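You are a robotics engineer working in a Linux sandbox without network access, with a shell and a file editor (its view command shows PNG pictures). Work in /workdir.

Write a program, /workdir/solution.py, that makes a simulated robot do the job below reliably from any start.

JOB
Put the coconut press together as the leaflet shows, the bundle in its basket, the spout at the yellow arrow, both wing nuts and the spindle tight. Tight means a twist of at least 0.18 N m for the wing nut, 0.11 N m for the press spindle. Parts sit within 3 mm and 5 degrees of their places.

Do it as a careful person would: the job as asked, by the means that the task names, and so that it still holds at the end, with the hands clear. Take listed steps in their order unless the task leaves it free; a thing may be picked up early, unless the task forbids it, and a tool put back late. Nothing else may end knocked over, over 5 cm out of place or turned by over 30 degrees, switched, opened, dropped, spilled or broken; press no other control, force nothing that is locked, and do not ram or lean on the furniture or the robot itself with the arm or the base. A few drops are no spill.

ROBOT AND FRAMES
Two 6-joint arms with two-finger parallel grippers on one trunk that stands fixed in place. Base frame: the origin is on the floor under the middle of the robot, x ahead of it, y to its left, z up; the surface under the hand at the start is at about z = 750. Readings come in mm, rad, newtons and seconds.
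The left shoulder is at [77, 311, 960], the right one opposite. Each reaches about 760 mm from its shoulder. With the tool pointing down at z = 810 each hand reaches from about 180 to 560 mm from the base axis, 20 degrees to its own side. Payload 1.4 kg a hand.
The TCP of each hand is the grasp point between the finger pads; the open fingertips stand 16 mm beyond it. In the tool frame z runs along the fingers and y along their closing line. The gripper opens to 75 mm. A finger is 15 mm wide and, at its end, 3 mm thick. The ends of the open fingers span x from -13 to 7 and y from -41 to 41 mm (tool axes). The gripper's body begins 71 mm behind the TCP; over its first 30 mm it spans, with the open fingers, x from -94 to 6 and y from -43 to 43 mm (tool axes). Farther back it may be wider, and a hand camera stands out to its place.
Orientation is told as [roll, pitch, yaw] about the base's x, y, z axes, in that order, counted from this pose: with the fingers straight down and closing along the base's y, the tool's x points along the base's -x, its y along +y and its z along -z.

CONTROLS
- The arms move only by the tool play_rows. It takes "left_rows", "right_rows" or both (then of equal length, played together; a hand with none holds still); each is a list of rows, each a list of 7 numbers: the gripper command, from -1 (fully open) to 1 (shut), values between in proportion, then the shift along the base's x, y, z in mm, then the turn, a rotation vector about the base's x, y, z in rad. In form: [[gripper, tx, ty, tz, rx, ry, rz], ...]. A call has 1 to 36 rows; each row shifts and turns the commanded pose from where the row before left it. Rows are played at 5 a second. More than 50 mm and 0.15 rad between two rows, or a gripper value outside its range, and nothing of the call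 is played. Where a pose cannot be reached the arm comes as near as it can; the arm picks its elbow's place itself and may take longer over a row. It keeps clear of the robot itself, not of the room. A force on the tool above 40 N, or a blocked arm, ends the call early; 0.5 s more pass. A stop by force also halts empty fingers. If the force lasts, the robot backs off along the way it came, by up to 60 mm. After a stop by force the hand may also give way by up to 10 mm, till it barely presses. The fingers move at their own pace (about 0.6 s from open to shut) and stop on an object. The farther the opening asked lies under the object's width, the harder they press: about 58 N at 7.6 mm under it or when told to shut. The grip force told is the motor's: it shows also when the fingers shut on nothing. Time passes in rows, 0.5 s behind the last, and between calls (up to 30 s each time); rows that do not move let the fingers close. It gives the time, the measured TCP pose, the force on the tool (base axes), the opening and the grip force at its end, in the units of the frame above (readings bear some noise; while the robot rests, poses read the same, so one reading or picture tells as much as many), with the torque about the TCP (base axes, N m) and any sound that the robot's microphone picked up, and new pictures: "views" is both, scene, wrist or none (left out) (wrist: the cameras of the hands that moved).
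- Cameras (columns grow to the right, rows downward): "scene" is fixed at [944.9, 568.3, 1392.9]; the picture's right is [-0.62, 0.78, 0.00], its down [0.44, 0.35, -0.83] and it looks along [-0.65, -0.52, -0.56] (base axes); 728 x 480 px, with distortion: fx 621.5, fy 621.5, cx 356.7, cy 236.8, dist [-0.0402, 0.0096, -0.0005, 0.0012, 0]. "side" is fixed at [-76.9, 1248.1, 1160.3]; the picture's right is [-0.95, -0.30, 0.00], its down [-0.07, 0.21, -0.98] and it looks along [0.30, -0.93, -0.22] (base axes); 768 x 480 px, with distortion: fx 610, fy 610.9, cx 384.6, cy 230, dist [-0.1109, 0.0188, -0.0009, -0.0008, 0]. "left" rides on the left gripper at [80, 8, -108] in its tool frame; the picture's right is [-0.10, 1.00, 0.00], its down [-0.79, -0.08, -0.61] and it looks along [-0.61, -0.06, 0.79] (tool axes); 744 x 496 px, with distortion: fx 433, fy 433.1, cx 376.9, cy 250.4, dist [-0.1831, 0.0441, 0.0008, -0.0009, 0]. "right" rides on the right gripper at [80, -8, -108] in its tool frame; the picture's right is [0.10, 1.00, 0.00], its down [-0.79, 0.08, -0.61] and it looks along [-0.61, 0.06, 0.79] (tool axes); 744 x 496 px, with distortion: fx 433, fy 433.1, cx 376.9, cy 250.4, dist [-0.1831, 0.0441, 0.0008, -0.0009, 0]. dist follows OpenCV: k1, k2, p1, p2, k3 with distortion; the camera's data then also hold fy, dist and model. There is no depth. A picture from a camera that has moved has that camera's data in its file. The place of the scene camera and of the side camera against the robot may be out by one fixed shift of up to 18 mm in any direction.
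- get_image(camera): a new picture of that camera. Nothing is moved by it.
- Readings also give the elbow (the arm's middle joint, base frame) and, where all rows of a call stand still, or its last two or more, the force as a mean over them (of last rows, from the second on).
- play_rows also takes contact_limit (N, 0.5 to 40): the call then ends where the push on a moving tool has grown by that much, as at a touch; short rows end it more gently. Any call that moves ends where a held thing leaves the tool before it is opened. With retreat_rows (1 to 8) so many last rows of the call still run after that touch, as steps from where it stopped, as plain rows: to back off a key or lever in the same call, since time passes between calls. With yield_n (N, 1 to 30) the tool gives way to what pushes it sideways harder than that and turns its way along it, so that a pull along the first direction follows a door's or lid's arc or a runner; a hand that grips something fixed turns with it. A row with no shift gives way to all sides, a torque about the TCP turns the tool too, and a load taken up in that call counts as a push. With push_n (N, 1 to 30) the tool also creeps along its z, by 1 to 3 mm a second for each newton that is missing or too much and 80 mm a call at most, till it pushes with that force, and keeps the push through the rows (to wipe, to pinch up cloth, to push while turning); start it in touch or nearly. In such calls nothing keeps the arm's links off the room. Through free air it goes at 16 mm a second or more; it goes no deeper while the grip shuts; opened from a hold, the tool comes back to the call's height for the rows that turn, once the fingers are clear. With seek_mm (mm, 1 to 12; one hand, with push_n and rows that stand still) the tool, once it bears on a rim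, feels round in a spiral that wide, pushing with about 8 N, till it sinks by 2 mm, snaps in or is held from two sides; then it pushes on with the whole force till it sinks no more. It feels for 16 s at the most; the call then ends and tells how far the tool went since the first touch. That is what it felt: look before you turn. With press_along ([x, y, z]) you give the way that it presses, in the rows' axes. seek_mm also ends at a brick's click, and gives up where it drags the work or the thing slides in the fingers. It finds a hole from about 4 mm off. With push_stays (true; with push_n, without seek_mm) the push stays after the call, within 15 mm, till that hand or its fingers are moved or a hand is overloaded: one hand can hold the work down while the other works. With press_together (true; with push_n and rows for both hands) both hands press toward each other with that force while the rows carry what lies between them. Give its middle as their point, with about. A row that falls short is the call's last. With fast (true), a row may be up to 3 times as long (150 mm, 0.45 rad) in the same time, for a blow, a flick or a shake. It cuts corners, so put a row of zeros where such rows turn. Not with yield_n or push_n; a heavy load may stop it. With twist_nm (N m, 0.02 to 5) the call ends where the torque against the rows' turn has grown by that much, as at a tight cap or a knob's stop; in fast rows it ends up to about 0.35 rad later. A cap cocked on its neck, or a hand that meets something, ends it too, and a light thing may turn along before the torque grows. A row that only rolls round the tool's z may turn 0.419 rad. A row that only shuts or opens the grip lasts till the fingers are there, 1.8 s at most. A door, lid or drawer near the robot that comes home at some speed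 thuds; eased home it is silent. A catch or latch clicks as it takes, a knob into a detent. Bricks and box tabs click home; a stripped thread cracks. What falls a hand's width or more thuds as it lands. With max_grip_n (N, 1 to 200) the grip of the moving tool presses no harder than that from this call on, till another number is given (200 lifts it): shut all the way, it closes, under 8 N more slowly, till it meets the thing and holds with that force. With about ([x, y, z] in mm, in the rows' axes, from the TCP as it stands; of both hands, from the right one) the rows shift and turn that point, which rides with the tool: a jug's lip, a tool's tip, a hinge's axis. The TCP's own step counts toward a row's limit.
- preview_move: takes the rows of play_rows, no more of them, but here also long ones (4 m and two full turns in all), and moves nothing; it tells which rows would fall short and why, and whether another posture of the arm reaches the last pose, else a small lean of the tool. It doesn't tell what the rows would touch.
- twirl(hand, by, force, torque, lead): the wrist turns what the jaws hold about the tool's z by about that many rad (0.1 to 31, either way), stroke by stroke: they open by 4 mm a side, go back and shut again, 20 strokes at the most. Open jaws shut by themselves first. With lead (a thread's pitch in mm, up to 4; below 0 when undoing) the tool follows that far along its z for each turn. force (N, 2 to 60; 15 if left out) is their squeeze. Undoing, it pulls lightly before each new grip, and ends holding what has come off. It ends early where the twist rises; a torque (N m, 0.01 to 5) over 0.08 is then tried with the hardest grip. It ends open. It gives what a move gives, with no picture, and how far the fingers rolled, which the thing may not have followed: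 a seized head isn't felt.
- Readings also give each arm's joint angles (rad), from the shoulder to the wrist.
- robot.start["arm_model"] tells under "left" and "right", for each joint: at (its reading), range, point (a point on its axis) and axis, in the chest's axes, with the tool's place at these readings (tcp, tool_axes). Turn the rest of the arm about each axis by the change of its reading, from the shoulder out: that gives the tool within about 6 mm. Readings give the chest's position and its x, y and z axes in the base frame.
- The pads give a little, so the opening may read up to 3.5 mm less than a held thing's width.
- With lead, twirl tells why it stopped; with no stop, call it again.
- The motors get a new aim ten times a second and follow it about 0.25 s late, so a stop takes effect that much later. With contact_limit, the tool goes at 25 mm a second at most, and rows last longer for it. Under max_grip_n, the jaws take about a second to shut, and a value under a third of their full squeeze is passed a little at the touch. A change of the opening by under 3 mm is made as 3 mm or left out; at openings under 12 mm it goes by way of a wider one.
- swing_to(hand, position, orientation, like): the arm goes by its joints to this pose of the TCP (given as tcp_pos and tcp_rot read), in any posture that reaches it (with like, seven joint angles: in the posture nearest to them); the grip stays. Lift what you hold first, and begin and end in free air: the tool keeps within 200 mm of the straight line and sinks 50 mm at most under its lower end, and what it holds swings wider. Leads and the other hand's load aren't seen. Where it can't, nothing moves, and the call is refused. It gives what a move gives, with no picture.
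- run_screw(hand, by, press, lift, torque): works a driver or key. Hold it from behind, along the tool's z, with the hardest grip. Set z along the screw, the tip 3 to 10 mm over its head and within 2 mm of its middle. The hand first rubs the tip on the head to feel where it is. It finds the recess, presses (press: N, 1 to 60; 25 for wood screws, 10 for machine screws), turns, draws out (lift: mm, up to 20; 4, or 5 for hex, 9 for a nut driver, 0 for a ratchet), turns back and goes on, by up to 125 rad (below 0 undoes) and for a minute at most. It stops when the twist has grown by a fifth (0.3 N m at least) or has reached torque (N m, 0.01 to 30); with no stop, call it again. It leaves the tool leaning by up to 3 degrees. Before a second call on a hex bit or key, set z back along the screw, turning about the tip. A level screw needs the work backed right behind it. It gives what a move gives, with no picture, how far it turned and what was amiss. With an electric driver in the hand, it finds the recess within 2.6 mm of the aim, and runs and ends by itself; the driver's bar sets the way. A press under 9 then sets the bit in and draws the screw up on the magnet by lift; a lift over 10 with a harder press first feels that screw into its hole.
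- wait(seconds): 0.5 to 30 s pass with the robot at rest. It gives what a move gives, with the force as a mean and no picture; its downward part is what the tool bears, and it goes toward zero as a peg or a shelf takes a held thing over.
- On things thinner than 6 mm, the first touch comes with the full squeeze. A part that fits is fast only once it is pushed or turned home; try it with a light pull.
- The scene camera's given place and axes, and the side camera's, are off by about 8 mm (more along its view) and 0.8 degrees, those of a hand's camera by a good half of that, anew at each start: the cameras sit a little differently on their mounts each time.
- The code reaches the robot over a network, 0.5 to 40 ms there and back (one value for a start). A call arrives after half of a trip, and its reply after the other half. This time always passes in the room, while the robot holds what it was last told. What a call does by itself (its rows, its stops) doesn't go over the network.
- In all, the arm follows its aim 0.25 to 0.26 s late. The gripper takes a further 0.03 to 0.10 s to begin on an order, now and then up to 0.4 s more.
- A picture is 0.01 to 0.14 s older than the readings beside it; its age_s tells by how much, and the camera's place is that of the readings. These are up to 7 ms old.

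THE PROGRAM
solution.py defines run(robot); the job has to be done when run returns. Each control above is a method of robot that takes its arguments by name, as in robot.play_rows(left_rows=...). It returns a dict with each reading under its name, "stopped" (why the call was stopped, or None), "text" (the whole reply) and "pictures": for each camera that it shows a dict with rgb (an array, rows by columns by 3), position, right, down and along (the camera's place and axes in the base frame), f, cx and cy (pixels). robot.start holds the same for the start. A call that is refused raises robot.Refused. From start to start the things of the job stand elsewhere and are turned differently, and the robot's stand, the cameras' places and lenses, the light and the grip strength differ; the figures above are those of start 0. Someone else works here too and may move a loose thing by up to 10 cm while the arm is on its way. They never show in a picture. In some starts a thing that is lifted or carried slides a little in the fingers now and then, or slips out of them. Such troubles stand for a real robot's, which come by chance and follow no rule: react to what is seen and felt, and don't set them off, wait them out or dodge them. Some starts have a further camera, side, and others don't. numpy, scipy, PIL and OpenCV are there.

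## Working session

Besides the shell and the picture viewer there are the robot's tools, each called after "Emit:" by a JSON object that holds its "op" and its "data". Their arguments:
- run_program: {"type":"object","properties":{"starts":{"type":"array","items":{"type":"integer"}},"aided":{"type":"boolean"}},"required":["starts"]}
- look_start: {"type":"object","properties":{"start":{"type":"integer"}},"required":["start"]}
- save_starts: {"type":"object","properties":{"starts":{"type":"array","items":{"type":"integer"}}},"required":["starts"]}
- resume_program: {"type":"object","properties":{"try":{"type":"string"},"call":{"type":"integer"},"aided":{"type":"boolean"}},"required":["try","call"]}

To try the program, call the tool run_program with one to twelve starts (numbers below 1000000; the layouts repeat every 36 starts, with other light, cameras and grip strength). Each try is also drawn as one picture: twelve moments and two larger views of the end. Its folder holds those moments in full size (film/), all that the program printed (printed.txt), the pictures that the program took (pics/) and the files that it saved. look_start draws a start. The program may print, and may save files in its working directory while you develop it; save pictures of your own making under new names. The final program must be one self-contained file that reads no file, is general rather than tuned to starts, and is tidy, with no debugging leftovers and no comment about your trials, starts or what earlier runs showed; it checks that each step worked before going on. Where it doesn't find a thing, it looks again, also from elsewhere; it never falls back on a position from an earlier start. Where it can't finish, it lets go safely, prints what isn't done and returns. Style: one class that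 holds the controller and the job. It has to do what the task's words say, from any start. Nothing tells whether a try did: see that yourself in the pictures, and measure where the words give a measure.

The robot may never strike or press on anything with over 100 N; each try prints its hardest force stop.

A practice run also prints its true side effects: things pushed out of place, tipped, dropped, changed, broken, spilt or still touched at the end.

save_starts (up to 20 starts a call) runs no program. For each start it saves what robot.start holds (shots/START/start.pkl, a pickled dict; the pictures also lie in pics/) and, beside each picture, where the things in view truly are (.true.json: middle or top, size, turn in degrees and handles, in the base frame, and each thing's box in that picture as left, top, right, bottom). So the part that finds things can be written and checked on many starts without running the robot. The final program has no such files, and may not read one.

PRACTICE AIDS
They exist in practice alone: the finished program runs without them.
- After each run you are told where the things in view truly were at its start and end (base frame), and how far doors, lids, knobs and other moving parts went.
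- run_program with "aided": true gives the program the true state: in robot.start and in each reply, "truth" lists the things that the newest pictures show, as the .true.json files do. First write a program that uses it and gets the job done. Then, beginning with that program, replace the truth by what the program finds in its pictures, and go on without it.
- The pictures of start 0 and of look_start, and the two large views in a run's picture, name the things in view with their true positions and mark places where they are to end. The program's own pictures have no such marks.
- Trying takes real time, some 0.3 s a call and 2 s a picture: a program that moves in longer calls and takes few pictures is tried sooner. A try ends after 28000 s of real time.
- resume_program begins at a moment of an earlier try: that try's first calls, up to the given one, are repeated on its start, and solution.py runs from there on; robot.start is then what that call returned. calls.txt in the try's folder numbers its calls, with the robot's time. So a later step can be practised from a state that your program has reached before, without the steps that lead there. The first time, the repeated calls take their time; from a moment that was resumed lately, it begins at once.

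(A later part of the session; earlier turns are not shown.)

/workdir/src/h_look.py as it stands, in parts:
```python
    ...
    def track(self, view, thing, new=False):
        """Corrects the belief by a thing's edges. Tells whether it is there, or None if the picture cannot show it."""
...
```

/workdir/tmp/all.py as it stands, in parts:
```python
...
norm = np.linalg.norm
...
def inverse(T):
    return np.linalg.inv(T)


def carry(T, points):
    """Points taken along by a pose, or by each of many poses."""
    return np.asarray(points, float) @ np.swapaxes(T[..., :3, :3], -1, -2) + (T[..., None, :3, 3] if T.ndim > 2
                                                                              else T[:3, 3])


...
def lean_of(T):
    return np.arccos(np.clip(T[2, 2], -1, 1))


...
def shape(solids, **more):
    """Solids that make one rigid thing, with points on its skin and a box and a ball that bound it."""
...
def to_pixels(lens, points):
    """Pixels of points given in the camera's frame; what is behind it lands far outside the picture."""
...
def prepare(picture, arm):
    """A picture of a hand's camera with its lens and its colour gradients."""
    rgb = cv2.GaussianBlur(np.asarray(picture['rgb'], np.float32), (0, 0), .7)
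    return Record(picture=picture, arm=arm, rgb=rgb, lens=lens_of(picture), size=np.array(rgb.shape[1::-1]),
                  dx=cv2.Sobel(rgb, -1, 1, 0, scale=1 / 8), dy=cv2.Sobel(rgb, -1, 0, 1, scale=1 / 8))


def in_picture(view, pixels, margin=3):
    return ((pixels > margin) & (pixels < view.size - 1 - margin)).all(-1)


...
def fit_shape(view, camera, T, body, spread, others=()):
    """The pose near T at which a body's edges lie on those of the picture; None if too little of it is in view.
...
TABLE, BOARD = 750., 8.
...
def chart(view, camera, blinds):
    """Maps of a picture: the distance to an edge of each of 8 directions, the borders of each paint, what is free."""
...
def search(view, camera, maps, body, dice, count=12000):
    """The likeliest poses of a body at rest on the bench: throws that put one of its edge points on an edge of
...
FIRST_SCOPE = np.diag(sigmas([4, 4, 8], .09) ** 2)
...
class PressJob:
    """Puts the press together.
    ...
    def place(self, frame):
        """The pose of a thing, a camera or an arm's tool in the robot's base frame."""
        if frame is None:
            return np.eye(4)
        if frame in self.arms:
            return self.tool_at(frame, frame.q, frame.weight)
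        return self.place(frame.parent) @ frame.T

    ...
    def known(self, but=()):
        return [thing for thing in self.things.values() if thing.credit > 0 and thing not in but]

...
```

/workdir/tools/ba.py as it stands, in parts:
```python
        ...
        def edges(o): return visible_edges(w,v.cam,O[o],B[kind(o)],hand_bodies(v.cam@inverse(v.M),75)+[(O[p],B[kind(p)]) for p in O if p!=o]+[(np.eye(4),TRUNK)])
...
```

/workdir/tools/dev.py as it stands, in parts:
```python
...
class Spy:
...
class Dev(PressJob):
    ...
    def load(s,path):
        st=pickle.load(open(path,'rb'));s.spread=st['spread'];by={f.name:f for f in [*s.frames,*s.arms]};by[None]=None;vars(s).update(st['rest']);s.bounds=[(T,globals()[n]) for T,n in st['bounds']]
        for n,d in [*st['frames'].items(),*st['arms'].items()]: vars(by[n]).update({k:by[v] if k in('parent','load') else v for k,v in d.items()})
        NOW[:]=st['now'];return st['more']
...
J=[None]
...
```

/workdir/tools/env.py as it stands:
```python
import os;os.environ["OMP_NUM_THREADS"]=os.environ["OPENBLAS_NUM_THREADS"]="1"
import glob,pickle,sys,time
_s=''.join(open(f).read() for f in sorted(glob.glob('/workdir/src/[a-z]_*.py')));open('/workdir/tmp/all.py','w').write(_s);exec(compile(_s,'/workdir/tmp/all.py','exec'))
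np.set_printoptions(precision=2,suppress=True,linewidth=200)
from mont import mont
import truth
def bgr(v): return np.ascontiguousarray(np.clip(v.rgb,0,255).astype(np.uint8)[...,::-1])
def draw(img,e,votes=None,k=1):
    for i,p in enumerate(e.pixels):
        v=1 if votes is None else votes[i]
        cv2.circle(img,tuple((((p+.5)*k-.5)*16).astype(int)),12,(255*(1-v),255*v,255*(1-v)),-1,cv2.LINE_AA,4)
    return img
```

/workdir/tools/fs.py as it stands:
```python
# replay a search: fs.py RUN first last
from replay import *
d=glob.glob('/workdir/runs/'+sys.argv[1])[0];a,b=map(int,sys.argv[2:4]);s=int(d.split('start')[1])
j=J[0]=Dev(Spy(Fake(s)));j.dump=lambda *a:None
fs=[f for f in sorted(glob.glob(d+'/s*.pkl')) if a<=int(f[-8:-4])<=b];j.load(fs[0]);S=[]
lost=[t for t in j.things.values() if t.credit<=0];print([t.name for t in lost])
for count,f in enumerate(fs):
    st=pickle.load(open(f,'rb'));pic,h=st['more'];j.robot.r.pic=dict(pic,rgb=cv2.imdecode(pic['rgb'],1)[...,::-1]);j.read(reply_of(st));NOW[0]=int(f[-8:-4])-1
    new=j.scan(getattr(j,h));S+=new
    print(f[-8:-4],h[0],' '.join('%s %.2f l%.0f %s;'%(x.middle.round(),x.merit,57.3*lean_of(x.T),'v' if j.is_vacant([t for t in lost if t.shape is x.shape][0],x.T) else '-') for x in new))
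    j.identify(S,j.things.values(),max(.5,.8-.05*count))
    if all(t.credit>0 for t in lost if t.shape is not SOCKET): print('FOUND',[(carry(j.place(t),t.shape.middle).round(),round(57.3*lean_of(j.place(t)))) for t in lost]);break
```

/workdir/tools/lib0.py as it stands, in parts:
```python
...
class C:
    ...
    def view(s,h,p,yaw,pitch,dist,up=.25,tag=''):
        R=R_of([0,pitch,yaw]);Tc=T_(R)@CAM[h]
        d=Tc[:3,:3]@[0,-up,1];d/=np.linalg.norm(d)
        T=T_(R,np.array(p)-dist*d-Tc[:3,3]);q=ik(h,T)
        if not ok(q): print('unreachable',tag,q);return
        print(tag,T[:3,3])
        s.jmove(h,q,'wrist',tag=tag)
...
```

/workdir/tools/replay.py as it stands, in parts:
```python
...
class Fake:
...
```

Emit:
{"op": "run_program", "data": {"starts": [1,2,3,4,5,6,7,9,11,13,15,17], "aided": true}}

```text
start 1: the program ran to its end; ended at 1006 s after 571 calls; force stops 0; side effects: press sleeve0 was dropped, not set down; press spindle was dropped, not set down; press pulp was dropped, not set down; picture: runs/033_start1/film.png
truly, at the start (base frame, mm): press base middle [356.0, -33.0, 830.0], turned -84.0 degrees; spouted drip pan middle [407.0, 287.0, 770.0], turned -151.0 degrees; punched press basket middle [273.0, 178.0, 795.0], turned -81.0 degrees; grated coconut bundle middle [243.0, 351.0, 784.0], turned -161.0 degrees; pressing plate middle [339.0, 399.0, 783.0], turned -81.0 degrees; spacer tube middle [417.0, -246.0, 815.0], turned -92.0 degrees; spacer tube middle [415.0, -306.0, 815.0], turned -92.0 degrees; cross beam middle [230.0, -457.0, 770.0], turned -172.0 degrees; wing nut middle [293.0, -266.0, 770.0], turned 88.0 degrees; wing nut middle [183.0, -366.0, 770.0], turned 52.0 degrees; press spindle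 middle [484.0, -303.0, 766.0], turned -68.0 degrees; coconut press parts board middle [324.0, -328.0, 769.0], turned -92.0 degrees; coconut press parts board middle [336.0, 315.0, 754.0], turned -81.0 degrees; coconut press leaflet middle [650.0, 17.0, 883.0], turned -92.0 degrees
truly, at the end (base frame, mm): press base middle [356.0, -33.0, 830.0], turned -84.0 degrees; spouted drip pan middle [343.0, -34.0, 777.0], turned -85.0 degrees; punched press basket middle [355.0, -34.0, 806.0], turned 179.0 degrees; grated coconut bundle middle [356.0, -32.0, 800.0], turned -93.0 degrees; pressing plate middle [355.0, -35.0, 851.0], turned -38.0 degrees; spacer tube middle [364.0, -118.0, 822.0], turned -66.0 degrees; spacer tube middle [348.0, 52.0, 822.0], turned -17.0 degrees; cross beam middle [356.0, -34.0, 891.0], turned -84.0 degrees; wing nut middle [347.0, 52.0, 918.0], turned -176.0 degrees; wing nut middle [364.0, -118.0, 918.0], turned -114.0 degrees; press spindle middle [356.0, -34.0, 939.0], turned -114.0 degrees; coconut press parts board middle [324.0, -329.0, 769.0], turned -92.0 degrees; coconut press parts board middle [336.0, 315.0, 754.0], turned -81.0 degrees
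 113 37 95 50 38 70 70 273 90 69

start 2: the program ran to its end; ended at 1207 s after 699 calls; force stops 1, the hardest at 48 N; side effects: none; picture: runs/033_start2/film.png
truly, at the start (base frame, mm): press base middle [359.0, 69.0, 830.0], turned -83.0 degrees; spouted drip pan middle [485.0, 296.0, 770.0], turned 103.0 degrees; punched press basket middle [304.0, 307.0, 795.0], turned -1.0 degrees; grated coconut bundle middle [248.0, 463.0, 784.0], turned -13.0 degrees; pressing plate middle [421.0, 532.0, 783.0], turned -96.0 degrees; spacer tube middle [498.0, -120.0, 815.0], turned -89.0 degrees; spacer tube middle [499.0, -180.0, 815.0], turned -89.0 degrees; cross beam middle [394.0, -206.0, 770.0], turned -89.0 degrees; wing nut middle [292.0, -166.0, 770.0], turned -170.0 degrees; wing nut middle [319.0, -275.0, 770.0], turned -154.0 degrees; press spindle middle [519.0, -250.0, 769.0], turned 80.0 degrees; coconut press parts board middle [397.0, 392.0, 754.0], turned -93.0 degrees; coconut press parts board middle [409.0, -206.0, 769.0], turned -89.0 degrees
truly, at the end (base frame, mm): press base middle [355.0, 76.0, 830.0], turned -87.0 degrees; spouted drip pan middle [341.0, 76.0, 777.0], turned -90.0 degrees; punched press basket middle [346.0, 75.0, 809.0], turned -39.0 degrees; grated coconut bundle middle [354.0, 74.0, 800.0], turned -127.0 degrees; pressing plate middle [345.0, 75.0, 851.0], turned -30.0 degrees; spacer tube middle [350.0, 161.0, 822.0], turned 58.0 degrees; spacer tube middle [359.0, -8.0, 822.0], turned -32.0 degrees; cross beam middle [355.0, 77.0, 891.0], turned -87.0 degrees; wing nut middle [359.0, -9.0, 918.0], turned -57.0 degrees; wing nut middle [351.0, 161.0, 918.0], turned 97.0 degrees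; press spindle middle [355.0, 77.0, 939.0], turned 136.0 degrees; coconut press parts board middle [397.0, 392.0, 754.0], turned -93.0 degrees; coconut press parts board middle [409.0, -206.0, 769.0], turned -89.0 degrees
 76 63 53 78 78 136 69 315 155 90

start 3: the program ran to its end; ended at 1254 s after 717 calls; force stops 0; side effects: press beam was dropped, not set down; press sleeve0 was dropped, not set down; press sleeve1 was dropped, not set down; press pan was dropped, not set down; picture: runs/033_start3/film.png
truly, at the start (base frame, mm): press base middle [468.0, -100.0, 830.0], turned -36.0 degrees; spouted drip pan middle [497.0, 121.0, 770.0], turned 84.0 degrees; punched press basket middle [331.0, 163.0, 795.0], turned 96.0 degrees; grated coconut bundle middle [320.0, 303.0, 784.0], turned 12.0 degrees; pressing plate middle [466.0, 317.0, 783.0], turned 85.0 degrees; spacer tube middle [506.0, -302.0, 815.0], turned -93.0 degrees; spacer tube middle [504.0, -362.0, 815.0], turned -93.0 degrees; cross beam middle [397.0, -382.0, 770.0], turned -93.0 degrees; wing nut middle [283.0, -274.0, 770.0], turned 71.0 degrees; wing nut middle [328.0, -476.0, 770.0], turned 71.0 degrees; press spindle middle [432.0, -524.0, 766.0], turned 119.0 degrees; coconut press parts board middle [412.0, -383.0, 769.0], turned -93.0 degrees; coconut press parts board middle [427.0, 192.0, 754.0], turned -92.0 degrees; narrow steel tray middle [460.0, 733.0, 761.0], turned -90.0 degrees; coconut press leaflet middle [736.0, -109.0, 883.0], turned -88.0 degrees
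truly, at the end (base frame, mm): press base middle [468.0, -100.0, 830.0], turned -36.0 degrees; spouted drip pan middle [461.0, -111.0, 777.0], turned -36.0 degrees; punched press basket middle [469.0, -101.0, 807.0], turned 62.0 degrees; grated coconut bundle middle [458.0, -111.0, 801.0], turned 39.0 degrees; pressing plate middle [487.0, -87.0, 838.0], turned 130.0 degrees; spacer tube middle [451.0, -235.0, 760.0], turned 87.0 degrees; spacer tube middle [387.0, -311.0, 768.0], turned -103.0 degrees; cross beam middle [468.0, -99.0, 859.0], turned -36.0 degrees; wing nut middle [400.0, -50.0, 918.0], turned -94.0 degrees; wing nut middle [537.0, -150.0, 918.0], turned 174.0 degrees; press spindle middle [613.0, 122.0, 761.0], turned -156.0 degrees; coconut press parts board middle [412.0, -383.0, 769.0], turned -93.0 degrees; coconut press parts board middle [427.0, 192.0, 754.0], turned -92.0 degrees
 80 92 [the bundle is nowhere to be seen] 77 [the first tube is nowhere to be seen] [the second tube is nowhere to be seen] 126 68 159 69

start 4: the program ran to its end; ended at 922 s after 525 calls; force stops 0; side effects: none; picture: runs/033_start4/film.png
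truly, at the start (base frame, mm): press base middle [419.0, -40.0, 830.0], turned -174.0 degrees; spouted drip pan middle [458.0, 176.0, 770.0], turned 67.0 degrees; punched press basket middle [259.0, 179.0, 795.0], turned 122.0 degrees; grated coconut bundle middle [221.0, 305.0, 784.0], turned 164.0 degrees; pressing plate middle [384.0, 346.0, 783.0], turned -91.0 degrees; spacer tube middle [501.0, -280.0, 815.0], turned -96.0 degrees; spacer tube middle [495.0, -340.0, 815.0], turned -96.0 degrees; cross beam middle [388.0, -353.0, 770.0], turned -96.0 degrees; wing nut middle [275.0, -265.0, 770.0], turned -9.0 degrees; wing nut middle [273.0, -337.0, 770.0], turned -27.0 degrees; press spindle middle [510.0, -440.0, 768.0], turned -6.0 degrees; coconut press parts board middle [402.0, -355.0, 769.0], turned -96.0 degrees; coconut press parts board middle [369.0, 264.0, 754.0], turned -91.0 degrees
truly, at the end (base frame, mm): press base middle [419.0, -40.0, 830.0], turned -174.0 degrees; spouted drip pan middle [418.0, -29.0, 777.0], turned -173.0 degrees; punched press basket middle [419.0, -41.0, 806.0], turned 129.0 degrees; grated coconut bundle middle [418.0, -41.0, 800.0], turned -45.0 degrees; pressing plate middle [420.0, -41.0, 851.0], turned 94.0 degrees; spacer tube middle [335.0, -48.0, 822.0], turned 10.0 degrees; spacer tube middle [504.0, -31.0, 822.0], turned -51.0 degrees; cross beam middle [419.0, -40.0, 891.0], turned 6.0 degrees; wing nut middle [504.0, -32.0, 918.0], turned 126.0 degrees; wing nut middle [335.0, -48.0, 918.0], turned -115.0 degrees; press spindle middle [419.0, -40.0, 939.0], turned 95.0 degrees; coconut press parts board middle [402.0, -355.0, 769.0], turned -96.0 degrees; coconut press parts board middle [368.0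, 265.0, 754.0], turned -91.0 degrees
 74 73 185 86 77 65 30 60 77 99

start 5: the program ran to its end; ended at 1224 s after 669 calls; force stops 0; side effects: none; picture: runs/033_start5/film.png
truly, at the start (base frame, mm): press base middle [478.0, 78.0, 830.0], turned 177.0 degrees; spouted drip pan middle [539.0, 349.0, 770.0], turned -158.0 degrees; punched press basket middle [343.0, 319.0, 795.0], turned 38.0 degrees; grated coconut bundle middle [325.0, 490.0, 784.0], turned 78.0 degrees; pressing plate middle [517.0, 503.0, 783.0], turned 95.0 degrees; spacer tube middle [571.0, -106.0, 815.0], turned -91.0 degrees; spacer tube middle [570.0, -166.0, 815.0], turned -91.0 degrees; cross beam middle [381.0, -318.0, 770.0], turned -168.0 degrees; wing nut middle [300.0, -119.0, 760.0], turned 76.0 degrees; wing nut middle [343.0, -224.0, 770.0], turned 173.0 degrees; press spindle middle [514.0, -299.0, 769.0], turned 131.0 degrees; coconut press parts board middle [472.0, 386.0, 754.0], turned -88.0 degrees; coconut press parts board middle [479.0, -189.0, 769.0], turned -91.0 degrees
truly, at the end (base frame, mm): press base middle [478.0, 78.0, 830.0], turned 177.0 degrees; spouted drip pan middle [480.0, 90.0, 777.0], turned 175.0 degrees; punched press basket middle [478.0, 77.0, 806.0], turned 97.0 degrees; grated coconut bundle middle [478.0, 76.0, 800.0], turned 60.0 degrees; pressing plate middle [480.0, 77.0, 851.0], turned 111.0 degrees; spacer tube middle [564.0, 74.0, 822.0], turned -105.0 degrees; spacer tube middle [393.0, 84.0, 822.0], turned -136.0 degrees; cross beam middle [479.0, 79.0, 891.0], turned 177.0 degrees; wing nut middle [563.0, 73.0, 918.0], turned 177.0 degrees; wing nut middle [394.0, 83.0, 918.0], turned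 -3.0 degrees; press spindle middle [479.0, 79.0, 939.0], turned 147.0 degrees; coconut press parts board middle [472.0, 386.0, 754.0], turned -88.0 degrees; coconut press parts board middle [479.0, -189.0, 769.0], turned -91.0 degrees
 63 64 210 68 86 250 85 91 94 75

start 6: the program ran to its end; ended at 1259 s after 740 calls; force stops 0; side effects: none; picture: runs/033_start6/film.png
truly, at the start (base frame, mm): press base middle [437.0, -115.0, 830.0], turned -57.0 degrees; spouted drip pan middle [519.0, 136.0, 770.0], turned -160.0 degrees; punched press basket middle [318.0, 114.0, 795.0], turned 10.0 degrees; grated coconut bundle middle [307.0, 282.0, 784.0], turned 174.0 degrees; pressing plate middle [529.0, 294.0, 783.0], turned 83.0 degrees; spacer tube middle [518.0, -338.0, 815.0], turned -90.0 degrees; spacer tube middle [519.0, -398.0, 815.0], turned -90.0 degrees; cross beam middle [448.0, -436.0, 770.0], turned 109.0 degrees; wing nut middle [263.0, -370.0, 762.0], turned -97.0 degrees; wing nut middle [354.0, -462.0, 770.0], turned 7.0 degrees; press spindle middle [578.0, -531.0, 767.0], turned 126.0 degrees; coconut press parts board middle [453.0, 174.0, 754.0], turned -90.0 degrees; coconut press parts board middle [429.0, -423.0, 769.0], turned -90.0 degrees
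truly, at the end (base frame, mm): press base middle [437.0, -115.0, 830.0], turned -57.0 degrees; spouted drip pan middle [428.0, -121.0, 777.0], turned -56.0 degrees; punched press basket middle [438.0, -114.0, 806.0], turned -34.0 degrees; grated coconut bundle middle [437.0, -116.0, 800.0], turned -125.0 degrees; pressing plate middle [437.0, -114.0, 851.0], turned -95.0 degrees; spacer tube middle [484.0, -186.0, 822.0], turned 85.0 degrees; spacer tube middle [392.0, -43.0, 822.0], turned -115.0 degrees; cross beam middle [438.0, -115.0, 891.0], turned -57.0 degrees; wing nut middle [391.0, -43.0, 918.0], turned -118.0 degrees; wing nut middle [483.0, -186.0, 918.0], turned -118.0 degrees; press spindle middle [438.0, -115.0, 939.0], turned 64.0 degrees; coconut press parts board middle [429.0, -423.0, 769.0], turned -90.0 degrees; coconut press parts board middle [453.0, 174.0, 754.0], turned -90.0 degrees
 130 90 148 93 78 89 74 125 237 92

start 7: the program ran to its end; ended at 1474 s after 804 calls; force stops 0; side effects: none; picture: runs/033_start7/film.png
truly, at the start (base frame, mm): press base middle [498.0, 36.0, 830.0], turned -50.0 degrees; spouted drip pan middle [507.0, 263.0, 770.0], turned -78.0 degrees; punched press basket middle [284.0, 190.0, 792.0], turned -98.0 degrees; grated coconut bundle middle [291.0, 393.0, 784.0], turned 130.0 degrees; pressing plate middle [452.0, 474.0, 783.0], turned 11.0 degrees; spacer tube middle [502.0, -193.0, 815.0], turned -89.0 degrees; spacer tube middle [503.0, -253.0, 815.0], turned -89.0 degrees; cross beam middle [399.0, -280.0, 770.0], turned -89.0 degrees; wing nut middle [339.0, -317.0, 770.0], turned -149.0 degrees; wing nut middle [298.0, -388.0, 770.0], turned 67.0 degrees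; press spindle middle [582.0, -382.0, 766.0], turned -117.0 degrees; coconut press parts board middle [414.0, -280.0, 769.0], turned -89.0 degrees; coconut press parts board middle [422.0, 331.0, 754.0], turned -90.0 degrees
truly, at the end (base frame, mm): press base middle [498.0, 36.0, 830.0], turned -50.0 degrees; spouted drip pan middle [489.0, 27.0, 777.0], turned -49.0 degrees; punched press basket middle [498.0, 35.0, 806.0], turned -175.0 degrees; grated coconut bundle middle [498.0, 35.0, 800.0], turned 116.0 degrees; pressing plate middle [497.0, 35.0, 851.0], turned -88.0 degrees; spacer tube middle [444.0, 101.0, 822.0], turned -57.0 degrees; spacer tube middle [553.0, -29.0, 822.0], turned -50.0 degrees; cross beam middle [498.0, 36.0, 891.0], turned -50.0 degrees; wing nut middle [552.0, -29.0, 918.0], turned 10.0 degrees; wing nut middle [443.0, 101.0, 918.0], turned 160.0 degrees; press spindle middle [498.0, 36.0, 939.0], turned -169.0 degrees; coconut press parts board middle [422.0, 331.0, 754.0], turned -90.0 degrees; coconut press parts board middle [414.0, -280.0, 769.0], turned -89.0 degrees
 77 74 83 52 460 78 98 289 72 95

start 9: the program ran to its end; ended at 1572 s after 951 calls; force stops 0; side effects: press pan was dropped, not set down; press sleeve1 was dropped, not set down; press pulp was dropped, not set down; press sleeve0 was dropped, not set down; picture: runs/033_start9/film.png
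truly, at the start (base frame, mm): press base middle [414.0, -5.0, 830.0], turned -175.0 degrees; spouted drip pan middle [519.0, 238.0, 770.0], turned -155.0 degrees; punched press basket middle [335.0, 163.0, 795.0], turned -122.0 degrees; grated coconut bundle middle [295.0, 406.0, 782.0], turned 146.0 degrees; pressing plate middle [459.0, 354.0, 783.0], turned -85.0 degrees; spacer tube middle [520.0, -266.0, 815.0], turned -98.0 degrees; spacer tube middle [511.0, -325.0, 815.0], turned -98.0 degrees; cross beam middle [267.0, -225.0, 768.0], turned -107.0 degrees; wing nut middle [455.0, -340.0, 770.0], turned 87.0 degrees; wing nut middle [302.0, -388.0, 770.0], turned -15.0 degrees; press spindle middle [552.0, -437.0, 767.0], turned 63.0 degrees; coconut press parts board middle [450.0, 271.0, 754.0], turned -85.0 degrees; coconut press parts board middle [418.0, -337.0, 769.0], turned -98.0 degrees
truly, at the end (base frame, mm): press base middle [414.0, -5.0, 830.0], turned -175.0 degrees; spouted drip pan middle [413.0, 7.0, 777.0], turned -175.0 degrees; punched press basket middle [414.0, -5.0, 806.0], turned -20.0 degrees; grated coconut bundle middle [416.0, -5.0, 800.0], turned 143.0 degrees; pressing plate middle [412.0, -4.0, 851.0], turned 1.0 degrees; spacer tube middle [499.0, 2.0, 822.0], turned 118.0 degrees; spacer tube middle [329.0, -11.0, 822.0], turned -167.0 degrees; cross beam middle [414.0, -5.0, 891.0], turned 4.0 degrees; wing nut middle [491.0, -278.0, 770.0], turned -101.0 degrees; wing nut middle [499.0, 2.0, 918.0], turned -86.0 degrees; press spindle middle [414.0, -5.0, 939.0], turned 63.0 degrees; coconut press parts board middle [419.0, -337.0, 769.0], turned -98.0 degrees; coconut press parts board middle [450.0, 271.0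, 754.0], turned -85.0 degrees
 73 94 97 81 186 108 96 [the first nut could not be picked up] 102 164

start 11: the program ran to its end; ended at 981 s after 617 calls; force stops 0; side effects: press pan was dropped, not set down; press ram was dropped, not set down; press sleeve0 was dropped, not set down; picture: runs/033_start11/film.png
truly, at the start (base frame, mm): press base middle [367.0, -18.0, 830.0], turned 77.0 degrees; spouted drip pan middle [451.0, 297.0, 770.0], turned -157.0 degrees; punched press basket middle [269.0, 271.0, 795.0], turned -77.0 degrees; grated coconut bundle middle [239.0, 412.0, 784.0], turned 161.0 degrees; pressing plate middle [393.0, 414.0, 783.0], turned -87.0 degrees; spacer tube middle [460.0, -263.0, 815.0], turned -86.0 degrees; spacer tube middle [464.0, -323.0, 815.0], turned -86.0 degrees; cross beam middle [352.0, -410.0, 770.0], turned 97.0 degrees; wing nut middle [237.0, -349.0, 770.0], turned 164.0 degrees; wing nut middle [268.0, -449.0, 770.0], turned 152.0 degrees; press spindle middle [518.0, -420.0, 768.0], turned -7.0 degrees; coconut press parts board middle [383.0, 332.0, 754.0], turned -87.0 degrees; coconut press parts board middle [376.0, -354.0, 769.0], turned -86.0 degrees
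truly, at the end (base frame, mm): press base middle [367.0, -18.0, 830.0], turned 77.0 degrees; spouted drip pan middle [380.0, -22.0, 777.0], turned 77.0 degrees; punched press basket middle [368.0, -18.0, 806.0], turned 133.0 degrees; grated coconut bundle middle [365.0, -17.0, 800.0], turned 92.0 degrees; pressing plate middle [368.0, -18.0, 851.0], turned -9.0 degrees; spacer tube middle [387.0, 64.0, 822.0], turned -171.0 degrees; spacer tube middle [348.0, -101.0, 822.0], turned -117.0 degrees; cross beam middle [367.0, -18.0, 891.0], turned -103.0 degrees; wing nut middle [387.0, 65.0, 918.0], turned -13.0 degrees; wing nut middle [348.0, -101.0, 918.0], turned 106.0 degrees; press spindle middle [367.0, -18.0, 939.0], turned 107.0 degrees; coconut press parts board middle [376.0, -354.0, 769.0], turned -86.0 degrees; coconut press parts board middle [383.0, 332.0, 754.0], turned -87.0 degrees
 160 67 89 65 132 51 75 84 64 99

start 13: the program ran to its end; ended at 962 s after 560 calls; force stops 0; side effects: none; picture: runs/033_start13/film.png
truly, at the start (base frame, mm): press base middle [441.0, 58.0, 830.0], turned -37.0 degrees; spouted drip pan middle [436.0, 320.0, 770.0], turned -159.0 degrees; punched press basket middle [222.0, 237.0, 793.0], turned -164.0 degrees; grated coconut bundle middle [234.0, 434.0, 784.0], turned -171.0 degrees; pressing plate middle [384.0, 440.0, 783.0], turned -89.0 degrees; spacer tube middle [470.0, -167.0, 815.0], turned -95.0 degrees; spacer tube middle [465.0, -226.0, 815.0], turned -95.0 degrees; cross beam middle [358.0, -242.0, 770.0], turned -95.0 degrees; wing nut middle [247.0, -196.0, 770.0], turned -47.0 degrees; wing nut middle [268.0, -353.0, 770.0], turned 29.0 degrees; press spindle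 middle [525.0, -383.0, 766.0], turned -155.0 degrees; coconut press parts board middle [373.0, -243.0, 769.0], turned -95.0 degrees; coconut press parts board middle [370.0, 357.0, 754.0], turned -89.0 degrees; coconut press leaflet middle [697.0, 0.0, 883.0], turned -86.0 degrees
truly, at the end (base frame, mm): press base middle [441.0, 58.0, 830.0], turned -37.0 degrees; spouted drip pan middle [434.0, 48.0, 777.0], turned -37.0 degrees; punched press basket middle [441.0, 57.0, 806.0], turned -53.0 degrees; grated coconut bundle middle [440.0, 59.0, 800.0], turned -33.0 degrees; pressing plate middle [440.0, 56.0, 851.0], turned -129.0 degrees; spacer tube middle [411.0, -19.0, 781.0], turned -4.0 degrees; spacer tube middle [509.0, 6.0, 822.0], turned -75.0 degrees; cross beam middle [420.0, 30.0, 854.0], turned -38.0 degrees; wing nut middle [373.0, 109.0, 918.0], turned -7.0 degrees; wing nut middle [509.0, 7.0, 918.0], turned 173.0 degrees; press spindle middle [490.0, 123.0, 782.0], turned 96.0 degrees; coconut press parts board middle [370.0, 357.0, 754.0], turned -89.0 degrees; coconut press parts board middle [373.0, -243.0, 769.0], turned -95.0 degrees
 72 60 82 41 79 [the second tube is nowhere to be seen] [the beam is nowhere to be seen] 96 81 59

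start 15: the program ran to its end; ended at 1262 s after 770 calls; force stops 0; side effects: none; picture: runs/033_start15/film.png
truly, at the start (base frame, mm): press base middle [444.0, 123.0, 830.0], turned -5.0 degrees; spouted drip pan middle [572.0, 325.0, 770.0], turned -164.0 degrees; punched press basket middle [389.0, 376.0, 795.0], turned 54.0 degrees; grated coconut bundle middle [387.0, 524.0, 781.0], turned -122.0 degrees; pressing plate middle [530.0, 448.0, 783.0], turned -94.0 degrees; spacer tube middle [541.0, -80.0, 815.0], turned -92.0 degrees; spacer tube middle [538.0, -140.0, 815.0], turned -92.0 degrees; cross beam middle [432.0, -161.0, 770.0], turned -92.0 degrees; wing nut middle [313.0, -126.0, 770.0], turned 75.0 degrees; wing nut middle [377.0, -159.0, 770.0], turned 51.0 degrees; press spindle middle [554.0, -290.0, 768.0], turned 9.0 degrees; coconut press parts board middle [509.0, 367.0, 754.0], turned -94.0 degrees; coconut press parts board middle [447.0, -161.0, 769.0], turned -92.0 degrees
truly, at the end (base frame, mm): press base middle [444.0, 123.0, 830.0], turned -5.0 degrees; spouted drip pan middle [443.0, 109.0, 777.0], turned -5.0 degrees; punched press basket middle [443.0, 122.0, 806.0], turned 7.0 degrees; grated coconut bundle middle [449.0, 118.0, 800.0], turned 110.0 degrees; pressing plate middle [442.0, 121.0, 851.0], turned 45.0 degrees; spacer tube middle [529.0, 114.0, 822.0], turned -128.0 degrees; spacer tube middle [360.0, 130.0, 822.0], turned -40.0 degrees; cross beam middle [443.0, 122.0, 891.0], turned -5.0 degrees; wing nut middle [359.0, 131.0, 918.0], turned -125.0 degrees; wing nut middle [529.0, 115.0, 918.0], turned 85.0 degrees; press spindle middle [443.0, 122.0, 939.0], turned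 115.0 degrees; coconut press parts board middle [509.0, 367.0, 754.0], turned -94.0 degrees; coconut press parts board middle [447.0, -161.0, 769.0], turned -92.0 degrees
 147 69 202 138 112 140 102 98 85 80

start 17: the program ran to its end; ended at 857 s after 504 calls; force stops 0; side effects: none; picture: runs/033_start17/film.png
truly, at the start (base frame, mm): press base middle [326.0, 103.0, 830.0], turned -74.0 degrees; spouted drip pan middle [515.0, 291.0, 770.0], turned 180.0 degrees; punched press basket middle [236.0, 320.0, 795.0], turned -107.0 degrees; grated coconut bundle middle [275.0, 493.0, 784.0], turned -156.0 degrees; pressing plate middle [431.0, 465.0, 783.0], turned -84.0 degrees; spacer tube middle [476.0, -106.0, 815.0], turned -94.0 degrees; spacer tube middle [472.0, -166.0, 815.0], turned -94.0 degrees; cross beam middle [407.0, -281.0, 770.0], turned 85.0 degrees; wing nut middle [328.0, -179.0, 770.0], turned 60.0 degrees; wing nut middle [297.0, -275.0, 770.0], turned 26.0 degrees; press spindle middle [529.0, -213.0, 767.0], turned -85.0 degrees; coconut press parts board middle [380.0, -184.0, 769.0], turned -94.0 degrees; coconut press parts board middle [375.0, 387.0, 754.0], turned -90.0 degrees; coconut press leaflet middle [702.0, 84.0, 883.0], turned -90.0 degrees
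truly, at the end (base frame, mm): press base middle [326.0, 103.0, 830.0], turned -74.0 degrees; spouted drip pan middle [314.0, 99.0, 777.0], turned -74.0 degrees; punched press basket middle [325.0, 103.0, 806.0], turned -118.0 degrees; grated coconut bundle middle [325.0, 103.0, 800.0], turned 10.0 degrees; pressing plate middle [325.0, 104.0, 851.0], turned -105.0 degrees; spacer tube middle [350.0, 22.0, 822.0], turned -144.0 degrees; spacer tube middle [302.0, 184.0, 822.0], turned -97.0 degrees; cross beam middle [326.0, 104.0, 891.0], turned 106.0 degrees; wing nut middle [350.0, 22.0, 918.0], turned 166.0 degrees; wing nut middle [302.0, 185.0, 918.0], turned -163.0 degrees; press spindle middle [496.0, 77.0, 791.0], turned 87.0 degrees; coconut press parts board middle [375.0, 387.0, 754.0], turned -90.0 degrees; coconut press parts board middle [380.0, -184.0, 769.0], turned -94.0 degrees
 61 67 84 38 60 106 42 83 153 65
```

```bash
cd /workdir/tools; W=150 ./lg 033_start3 | grep "DROP\|FAIL\|NEW\| lose " | awk '$1>30' | head -24; python3 fs.py 033_start3 300 345 | cut -c1-200 | head -14
```

```text
  43  111.6 DROP pan [505.  42. 896.] lean 10
  45  113.8 lose pan => [([503.0, 46.0, 769.0], 8)] cpu0.0
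  48  122.9   NEW l pan True m0.64 w262 t0.41 [0.4 0.9 0.3 8.1 -1.4 -0.1] -> [492.9  54.  756.5] y63.6 l8.3
  90  191.8 DROP basket [383. 115. 860.] lean 2
  92  194.2 lose basket => [([382.0, 115.0, 795.0], 0)] cpu0.0
  95  201.1   NEW l basket True m0.65 w269 t0.00 [-1.1 2.1 3.8 0.5 0.3 -0.0] -> [381.1 116.1 759.4] y-73.1 l0.6
 146  281.3 DROP bundle [452. -82. 924.] lean 0
 148  287.1 lose bundle => [([465.0, -104.0, 802.0], 90)] cpu0.0
 151  294.2 lose bundle => [([465.0, -104.0, 802.0], 90)] cpu0.0
 208  397.3 FAIL the bundle is nowhere to be seen
 218  416.6 lose plate => [([466.0, 318.0, 783.0], 0)] cpu0.0
 220  419.7   NEW l plate True m0.75 w234 t0.00 [-0.4 -0.4 3.1 1.1 -1.2 0.0] -> [463.6 321.6 758.7] y-25.6 l1.6
 229  435.8 DROP plate [462. 320. 793.] lean 1
 275  503.2 DROP first tube [ 536. -150.  981.] lean 1
 277  505.7 lose first tube => [([440.0, -270.0, 768.0], 90), ([504.0, -362.0, 815.0], 0)] cpu0.0
 279  508.4 lose first tube => [([440.0, -270.0, 768.0], 90), ([504.0, -362.0, 815.0], 0)] cpu0.0
 287  519.7   NEW r first tube True m0.83 w106 t0.00 [0.5 0.5 0.8 -0.0 -0.6 -0.5] -> [ 385.3 -266.   766.5] y86.1 l89.5
 309  576.9 lose first tube => [([458.0, -217.0, 760.0], 90), ([504.0, -362.0, 815.0], 0)] cpu0.0
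 363  681.9 FAIL the first tube is nowhere to be seen
 375  708.1 DROP second tube [ 471. -179.  941.] lean 4
 377  710.6 lose second tube => [([457.0, -220.0, 760.0], 90), ([400.0, -224.0, 776.0], 98)] cpu0.0
 385  721.9   NEW r first tube True m0.60 w106 t0.00 [-0.9 0.0 1.1 2.3 -1.4 -0.9] -> [ 368.9 -271.6  766.6] y147.1 l86.7
 421  789.3   NEW r second tube True m0.49 w92 t0.00 [1.6 -0.2 0.5 -0.1 -3.5 0.9] -> [ 515.5 -239.   766.6] y-91.1 l94.4
 432  819.1 FAIL the second tube is nowhere to be seen
['bundle']
0300 r 
0302 r 
0304 r 
0308 r 
0311 r 
0313 r 
0315 r Traceback (most recent call last):
  File "/workdir/tools/fs.py", line 10, in <module>
    print(f[-8:-4],h[0],' '.join('%s %.2f l%.0f %s;'%(x.middle.round(),x.merit,57.3*lean_of(x.T),'v' if j.is_vacant([t for t in lost if t.shape is x.shape][0],x.T) else '-') for x in new))
                        ~~~~~~~~^^^^^^^^^^^^^^^^^^^^^^^^^^^^^^^^^^^^^^^^^^^^^^^^^^^^^^^^^^^^^^^^^^^^^^^^^^^^^^^^^^^^^^^^^^^^^^^^^^^^^^^^^^^^^^^^^^^^^^^^^^^^^^^^^^^^^^^^^^^^^^^^^^^^^^^^^^^
  File "/workdir/tools/fs.py", line 10, in <genexpr>
    print(f[-8:-4],h[0],' '.join('%s %.2f l%.0f %s;'%(x.middle.round(),x.merit,57.3*lean_of(x.T),'v' if j.is_vacant([t for t in lost if t.shape is x.shape][0],x.T) else '-') for x in new))
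                                                                                                                    ~~~~~~~~~~~~~~~~~~~~~~~~~~~~~~~~~~~~~~~^^^
IndexError: list index out of range
```

```bash
cd /workdir/tools; awk '$1>=287 && $1<=312' ../runs/033_start3/log.txt | grep "first tube\|take\|TEXT" | cut -c1-150 | head -24; python3 fs.py 033_start3 310 345 | cut -c1-200 | head -12; ./vw 033_start3 296 302 311 313
```

```text
 287  519.7   NEW r first tube True m0.83 w106 t0.00 [0.5 0.5 0.8 -0.0 -0.6 -0.5] -> [ 385.3 -266.   766.5] y86.1 l89.5
 289  522.6  see r first tube True m0.71 w142 t0.00 [-0.1 0.5 1.2 0.1 0.7 0.1] -> [ 385.1 -265.5  767.6] y86.1 l90.2
 291  524.6  see r first tube True m0.83 w142 t0.00 [0.2 -0.5 -0.9 -0.0 -0.3 -0.1] -> [ 385.3 -266.   766.8] y86.1 l89.9
 291  524.6 plan_grip first tube => right m0.03 tcp[  0.  10. 105.] z[-0.1   0.01 -0.99] x[-0.99  0.07  0.1 ] stop[298. 131. 758.] cpu12.2
 293  541.2  see r first tube True m0.86 w107 t0.00 [-0.2 0.1 1.3 0.0 0.5 0.0] -> [ 385.1 -265.8  767.9] y86.1 l90.5
 295  543.4  see r first tube True m0.83 w130 t0.00 [-0.0 0.0 -1.0 -0.0 -0.7 -0.0] -> [ 385.  -265.8  767.1] y86.1 l89.8
 298  547.6 take right first tube => (False, 'F[-1.6  0.  -1.2] M[ 0.   -0.03 -0.02] o39.5', False) cpu0.4
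 300  549.7  see r first tube True m0.68 w152 t0.00 [-0.0 -0.5 0.2 -0.0 0.1 0.2] -> [ 385.  -266.3  767.2] y86.3 l89.9
 300  549.7 plan_grip first tube => right m0.02 tcp[  0.  10. 105.] z[-0.1   0.01 -0.99] x[-0.99  0.07  0.1 ] stop[345. 284. 758.] cpu12.6
 302  564.9  see r first tube True m0.91 w109 t0.00 [-0.0 0.1 0.6 0.0 0.3 -0.1] -> [ 385.  -266.1  767.7] y86.1 l90.2
 304  567.0  see r first tube True m0.83 w134 t0.00 [-0.4 0.6 -1.0 -0.1 -0.8 -0.1] -> [ 384.6 -265.6  766.8] y86.0 l89.5
 306  571.3 take right first tube => (True, 'F[-2.6 -0.1 -0.8] M[ 0.02 -0.02  0.01] o19.0', '[-1.5 0.1 2.1 -0.3 -0.3 -0.0]') cpu0.4
 308  573.0  see r first tube True m0.96 w104 t0.00 [-1.5 -0.2 2.3 0.0 0.5 0.1] -> [ 381.7 -265.5  800.7] y86.1 l90.5
 309  576.9 TEXT play_rows heard: thud | stopped in row 7 (right hand): the held thing left the tool; the commanded pose is now the measured one
 309  576.9 lose first tube => [([458.0, -217.0, 760.0], 90), ([504.0, -362.0, 815.0], 0)] cpu0.0
['bundle', 'first tube']
0311 r [ 457. -217.  766.] 0.45 l90 v;
0313 r 
0315 r 
0317 r [ 800. -201.  766.] 0.40 l90 -; [ 762. -210.  766.] 0.39 l90 -;
0319 r [ 441. -241.  766.] 0.33 l90 v;
0321 r 
0323 r 
0325 r 
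0327 r 
0329 r [ 235. -328.  813.] 0.44 l0 v; [ 244. -337.  813.] 0.39 l0 v;
0332 l 
```

View /workdir/tmp/a.png

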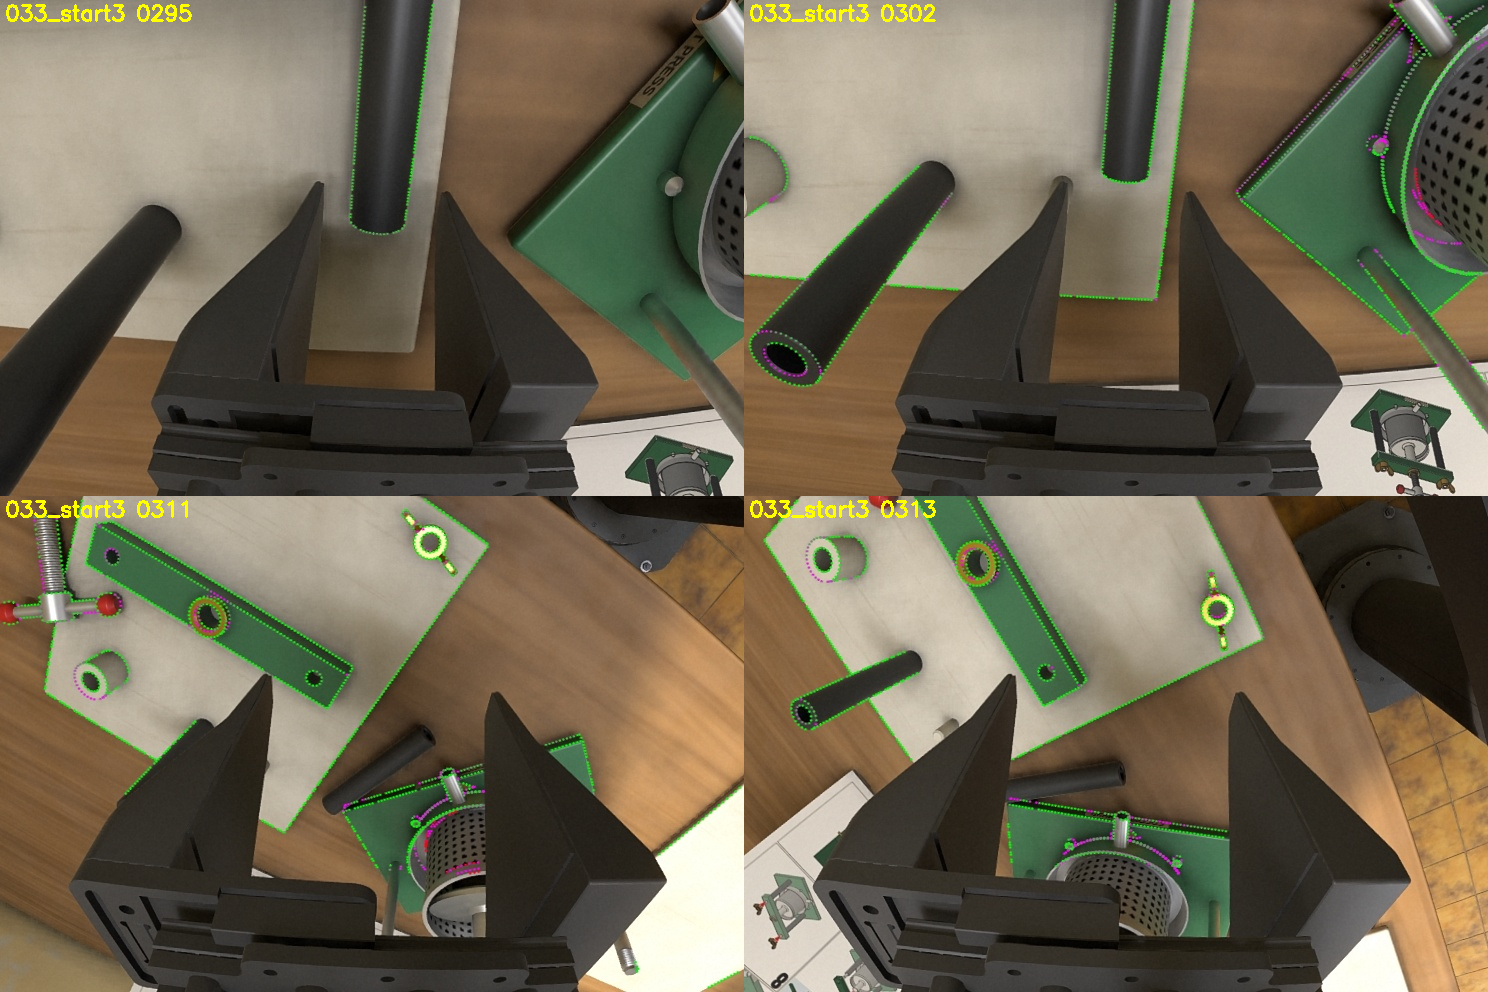

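```bash
cd /workdir/tools; cat > fs2.py <<'EOF'
# search diagnostics near a true middle: fs2.py RUN first last SHAPE x y z
from replay import *
d=glob.glob('/workdir/runs/'+sys.argv[1])[0];a,b=map(int,sys.argv[2:4]);s=int(d.split('start')[1]);body=globals()[sys.argv[4]];P=np.array(sys.argv[5:8],float)
j=J[0]=Dev(Spy(Fake(s)));j.dump=lambda *a:None
fs=[f for f in sorted(glob.glob(d+'/s*.pkl')) if a<=int(f[-8:-4])<=b]
for f in fs:
    pic,h=j.load(f);arm=getattr(j,h);view=prepare(dict(pic,rgb=cv2.imdecode(pic['rgb'],1)[...,::-1]),arm)
    for t in j.known(): PressJob.track(j,view,t)
    cam=j.place(arm.camera);px=to_pixels(view.lens,carry(inverse(cam),P))
    if not in_picture(view,px): continue
    blinds=j.blinds(arm,[t for t in j.known() if t.shape.level==TABLE]);maps=chart(view,cam,blinds);o=''
    for T,m in search(view,cam,maps,body,j.dice):
        if norm((carry(T,body.middle)-P)[:2])<30:
            fit=fit_shape(view,cam,T,body,FIRST_SCOPE,blinds)
            o+=' %s l%.0f s%.2f'%(carry(T,body.middle).round()[:2],57.3*lean_of(T),m)+(' m%.2f g%.2f sh%.2f w%.0f su%.1f;'%(fit.match,fit.margin,fit.shown,fit.edges.weight.sum(),fit.surprise) if fit else ';')
    print(f[-8:-4],h[0],px.round(),'free' if maps.free[int(px[1]),int(px[0])] else 'hid','%.0f'%norm(cam[:3,3]-P),o)
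EOF
python3 fs2.py 033_start3 310 432 TUBE 457 -218 760 | cut -c1-170 | head -40
```

```text
0311 r [375. 273.] free 361  [ 458. -217.] l90 s0.45 m0.56 g0.11 sh1.00 w95 su2.5; [ 462. -201.] l90 s0.42 m0.38 g-0.07 sh1.00 w98 su0.5; [ 438. -240.] l90 s0.40 m0.36 g-
0313 r [314. 284.] free 356  [ 450. -194.] l90 s0.40 m0.36 g-0.22 sh1.00 w84 su0.6;
0315 r [315. 248.] free 368  [ 457. -219.] l90 s0.42 m0.52 g0.07 sh1.00 w80 su2.2;
0317 r [315. 249.] free 356 
0319 r [430. 283.] free 327  [ 458. -219.] l90 s0.50 m0.44 g-0.01 sh1.00 w83 su3.1; [ 463. -242.] l90 s0.46 m0.44 g-0.14 sh1.00 w86 su0.9; [ 466. -204.] l90 s0.45 m0.43 g
0321 r [268. 282.] hid 358 
0323 r [282. 203.] free 371 
0325 r [215. 317.] hid 412 
0329 r [340. 388.] hid 435 
0337 r [234. 227.] hid 342  [ 435. -233.] l0 s0.45 m0.37 g-0.19 sh1.00 w65 su1.7;
0339 r [510. 485.] hid 425 
0346 l [213. 475.] hid 593 
0348 l [354. 379.] hid 489 
0351 r [346. 421.] hid 396 
0356 l [560. 478.] hid 550 
0359 r [282. 152.] free 322  [ 475. -240.] l0 s0.46 m0.56 g-0.03 sh1.00 w57 su1.7; [ 454. -239.] l0 s0.46 m0.45 g-0.17 sh1.00 w73 su2.3; [ 442. -239.] l0 s0.45 m0.42 g-0.
0361 r [451. 347.] free 345  [ 454. -243.] l90 s0.40 m0.50 g0.05 sh1.00 w73 su1.9; [ 450. -243.] l90 s0.38 m0.49 g0.04 sh1.00 w71 su1.6;
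0363 r [387. 264.] free 335  [ 457. -243.] l90 s0.47 m0.45 g-0.04 sh1.00 w104 su1.1;
0368 r [532. 160.] free 337  [ 462. -230.] l90 s0.62 m0.51 g0.06 sh1.00 w99 su6.3; [ 477. -219.] l90 s0.45 m0.48 g0.03 sh1.00 w102 su6.4;
0370 r [554. 182.] free 304  [ 460. -230.] l90 s0.65 m0.58 g0.13 sh1.00 w112 su6.6; [ 459. -230.] l90 s0.64 m0.58 g0.13 sh1.00 w103 su7.2; [ 473. -235.] l90 s0.58 m0.48 g
0374 r [542. 145.] free 323  [ 460. -223.] l90 s0.58 m0.59 g0.12 sh1.00 w95 su6.9;
0379 r [420.  98.] free 311  [ 455. -240.] l90 s0.46 m0.45 g-0.11 sh1.00 w111 su0.4;
0381 r [419. 134.] free 317  [ 457. -238.] l90 s0.37 m0.61 g0.16 sh1.00 w104 su3.3; [ 477. -226.] l0 s0.36 m0.21 g-0.30 sh0.80 w40 su1.6;
0383 r [396. 229.] free 320 
0385 r [358.  60.] free 309 
0387 r [518. 389.] hid 348 
0389 r [217.  66.] free 320 
0403 r [507.   3.] free 320 
0405 r [312. 297.] free 336 
0407 r [603. 144.] free 294  [ 465. -238.] l90 s0.36 m0.49 g0.04 sh1.00 w98 su1.5; [ 448. -237.] l90 s0.35 m0.49 g0.03 sh1.00 w94 su0.6; [ 466. -201.] l90 s0.33 m0.35 g-0
0409 r [445. 166.] free 329 
0421 r [511.  96.] free 322  [ 457. -237.] l90 s0.50 m0.49 g0.04 sh1.00 w92 su0.6;
0427 r [511. 239.] hid 314 
0429 r [497. 228.] hid 348 
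```

```bash
cd /workdir/tools; cat > crop <<'EOF'
#!/usr/bin/env python3
# crop RUN n,x,y ... raw crops x3
import sys,cv2,pickle,numpy as np
ims=[]
for a in sys.argv[1:]:
    if '_' in a: d=a;continue
    n,x,y=map(int,a.split(','));im=cv2.imdecode(pickle.load(open('/workdir/runs/%s/s%04d.pkl'%(d,n),'rb'))['more'][0]['rgb'],1)
    im=cv2.copyMakeBorder(im,70,70,80,80,0)[y:y+140,x:x+160];ims.append(cv2.resize(im,None,fx=2.5,fy=2.5,interpolation=cv2.INTER_CUBIC))
cv2.imwrite('/workdir/tmp/a.png',np.hstack(ims))
EOF
chmod +x crop; ./crop 033_start3 311,375,273 319,430,283 323,282,203; python3 - <<'EOF'
import pickle,cv2,numpy as np
im=cv2.imdecode(pickle.load(open('/workdir/runs/033_start3/s0311.pkl','rb'))['more'][0]['rgb'],1)[...,::-1].astype(float)
im=cv2.GaussianBlur(im,(0,0),.7)
for k in range(-14,16,2):
    p=np.mean([im[int(262+k*.78-t*.62),int(395+k*.62+t*.78)] for t in range(-8,9)],0);l=np.log(p+8);print(k,p.round(),'%.2f %.2f'%(l[0]-l[1],l[1]-l[2]))
p=im[440:490,200:560].mean((0,1));l=np.log(p+8);print(p,l[0]-l[1],l[1]-l[2])
EOF
```

```text
-14 [48. 35. 21.] 0.27 0.38
-12 [44. 33. 21.] 0.24 0.35
-10 [33. 26. 17.] 0.18 0.30
-8 [29. 24. 18.] 0.12 0.22
-6 [32. 29. 23.] 0.07 0.19
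-4 [37. 35. 29.] 0.06 0.14
-2 [42. 40. 35.] 0.06 0.10
0 [48. 46. 41.] 0.04 0.08
2 [52. 51. 47.] 0.03 0.06
4 [54. 53. 50.] 0.02 0.04
6 [52. 51. 48.] 0.02 0.05
8 [47. 47. 44.] 0.01 0.06
10 [43. 42. 38.] 0.02 0.08
12 [54. 49. 41.] 0.08 0.15
14 [69. 57. 44.] 0.17 0.22
[44.46262811 41.56208233 36.19986382] 0.056874998412689504 0.11450436414540643
```

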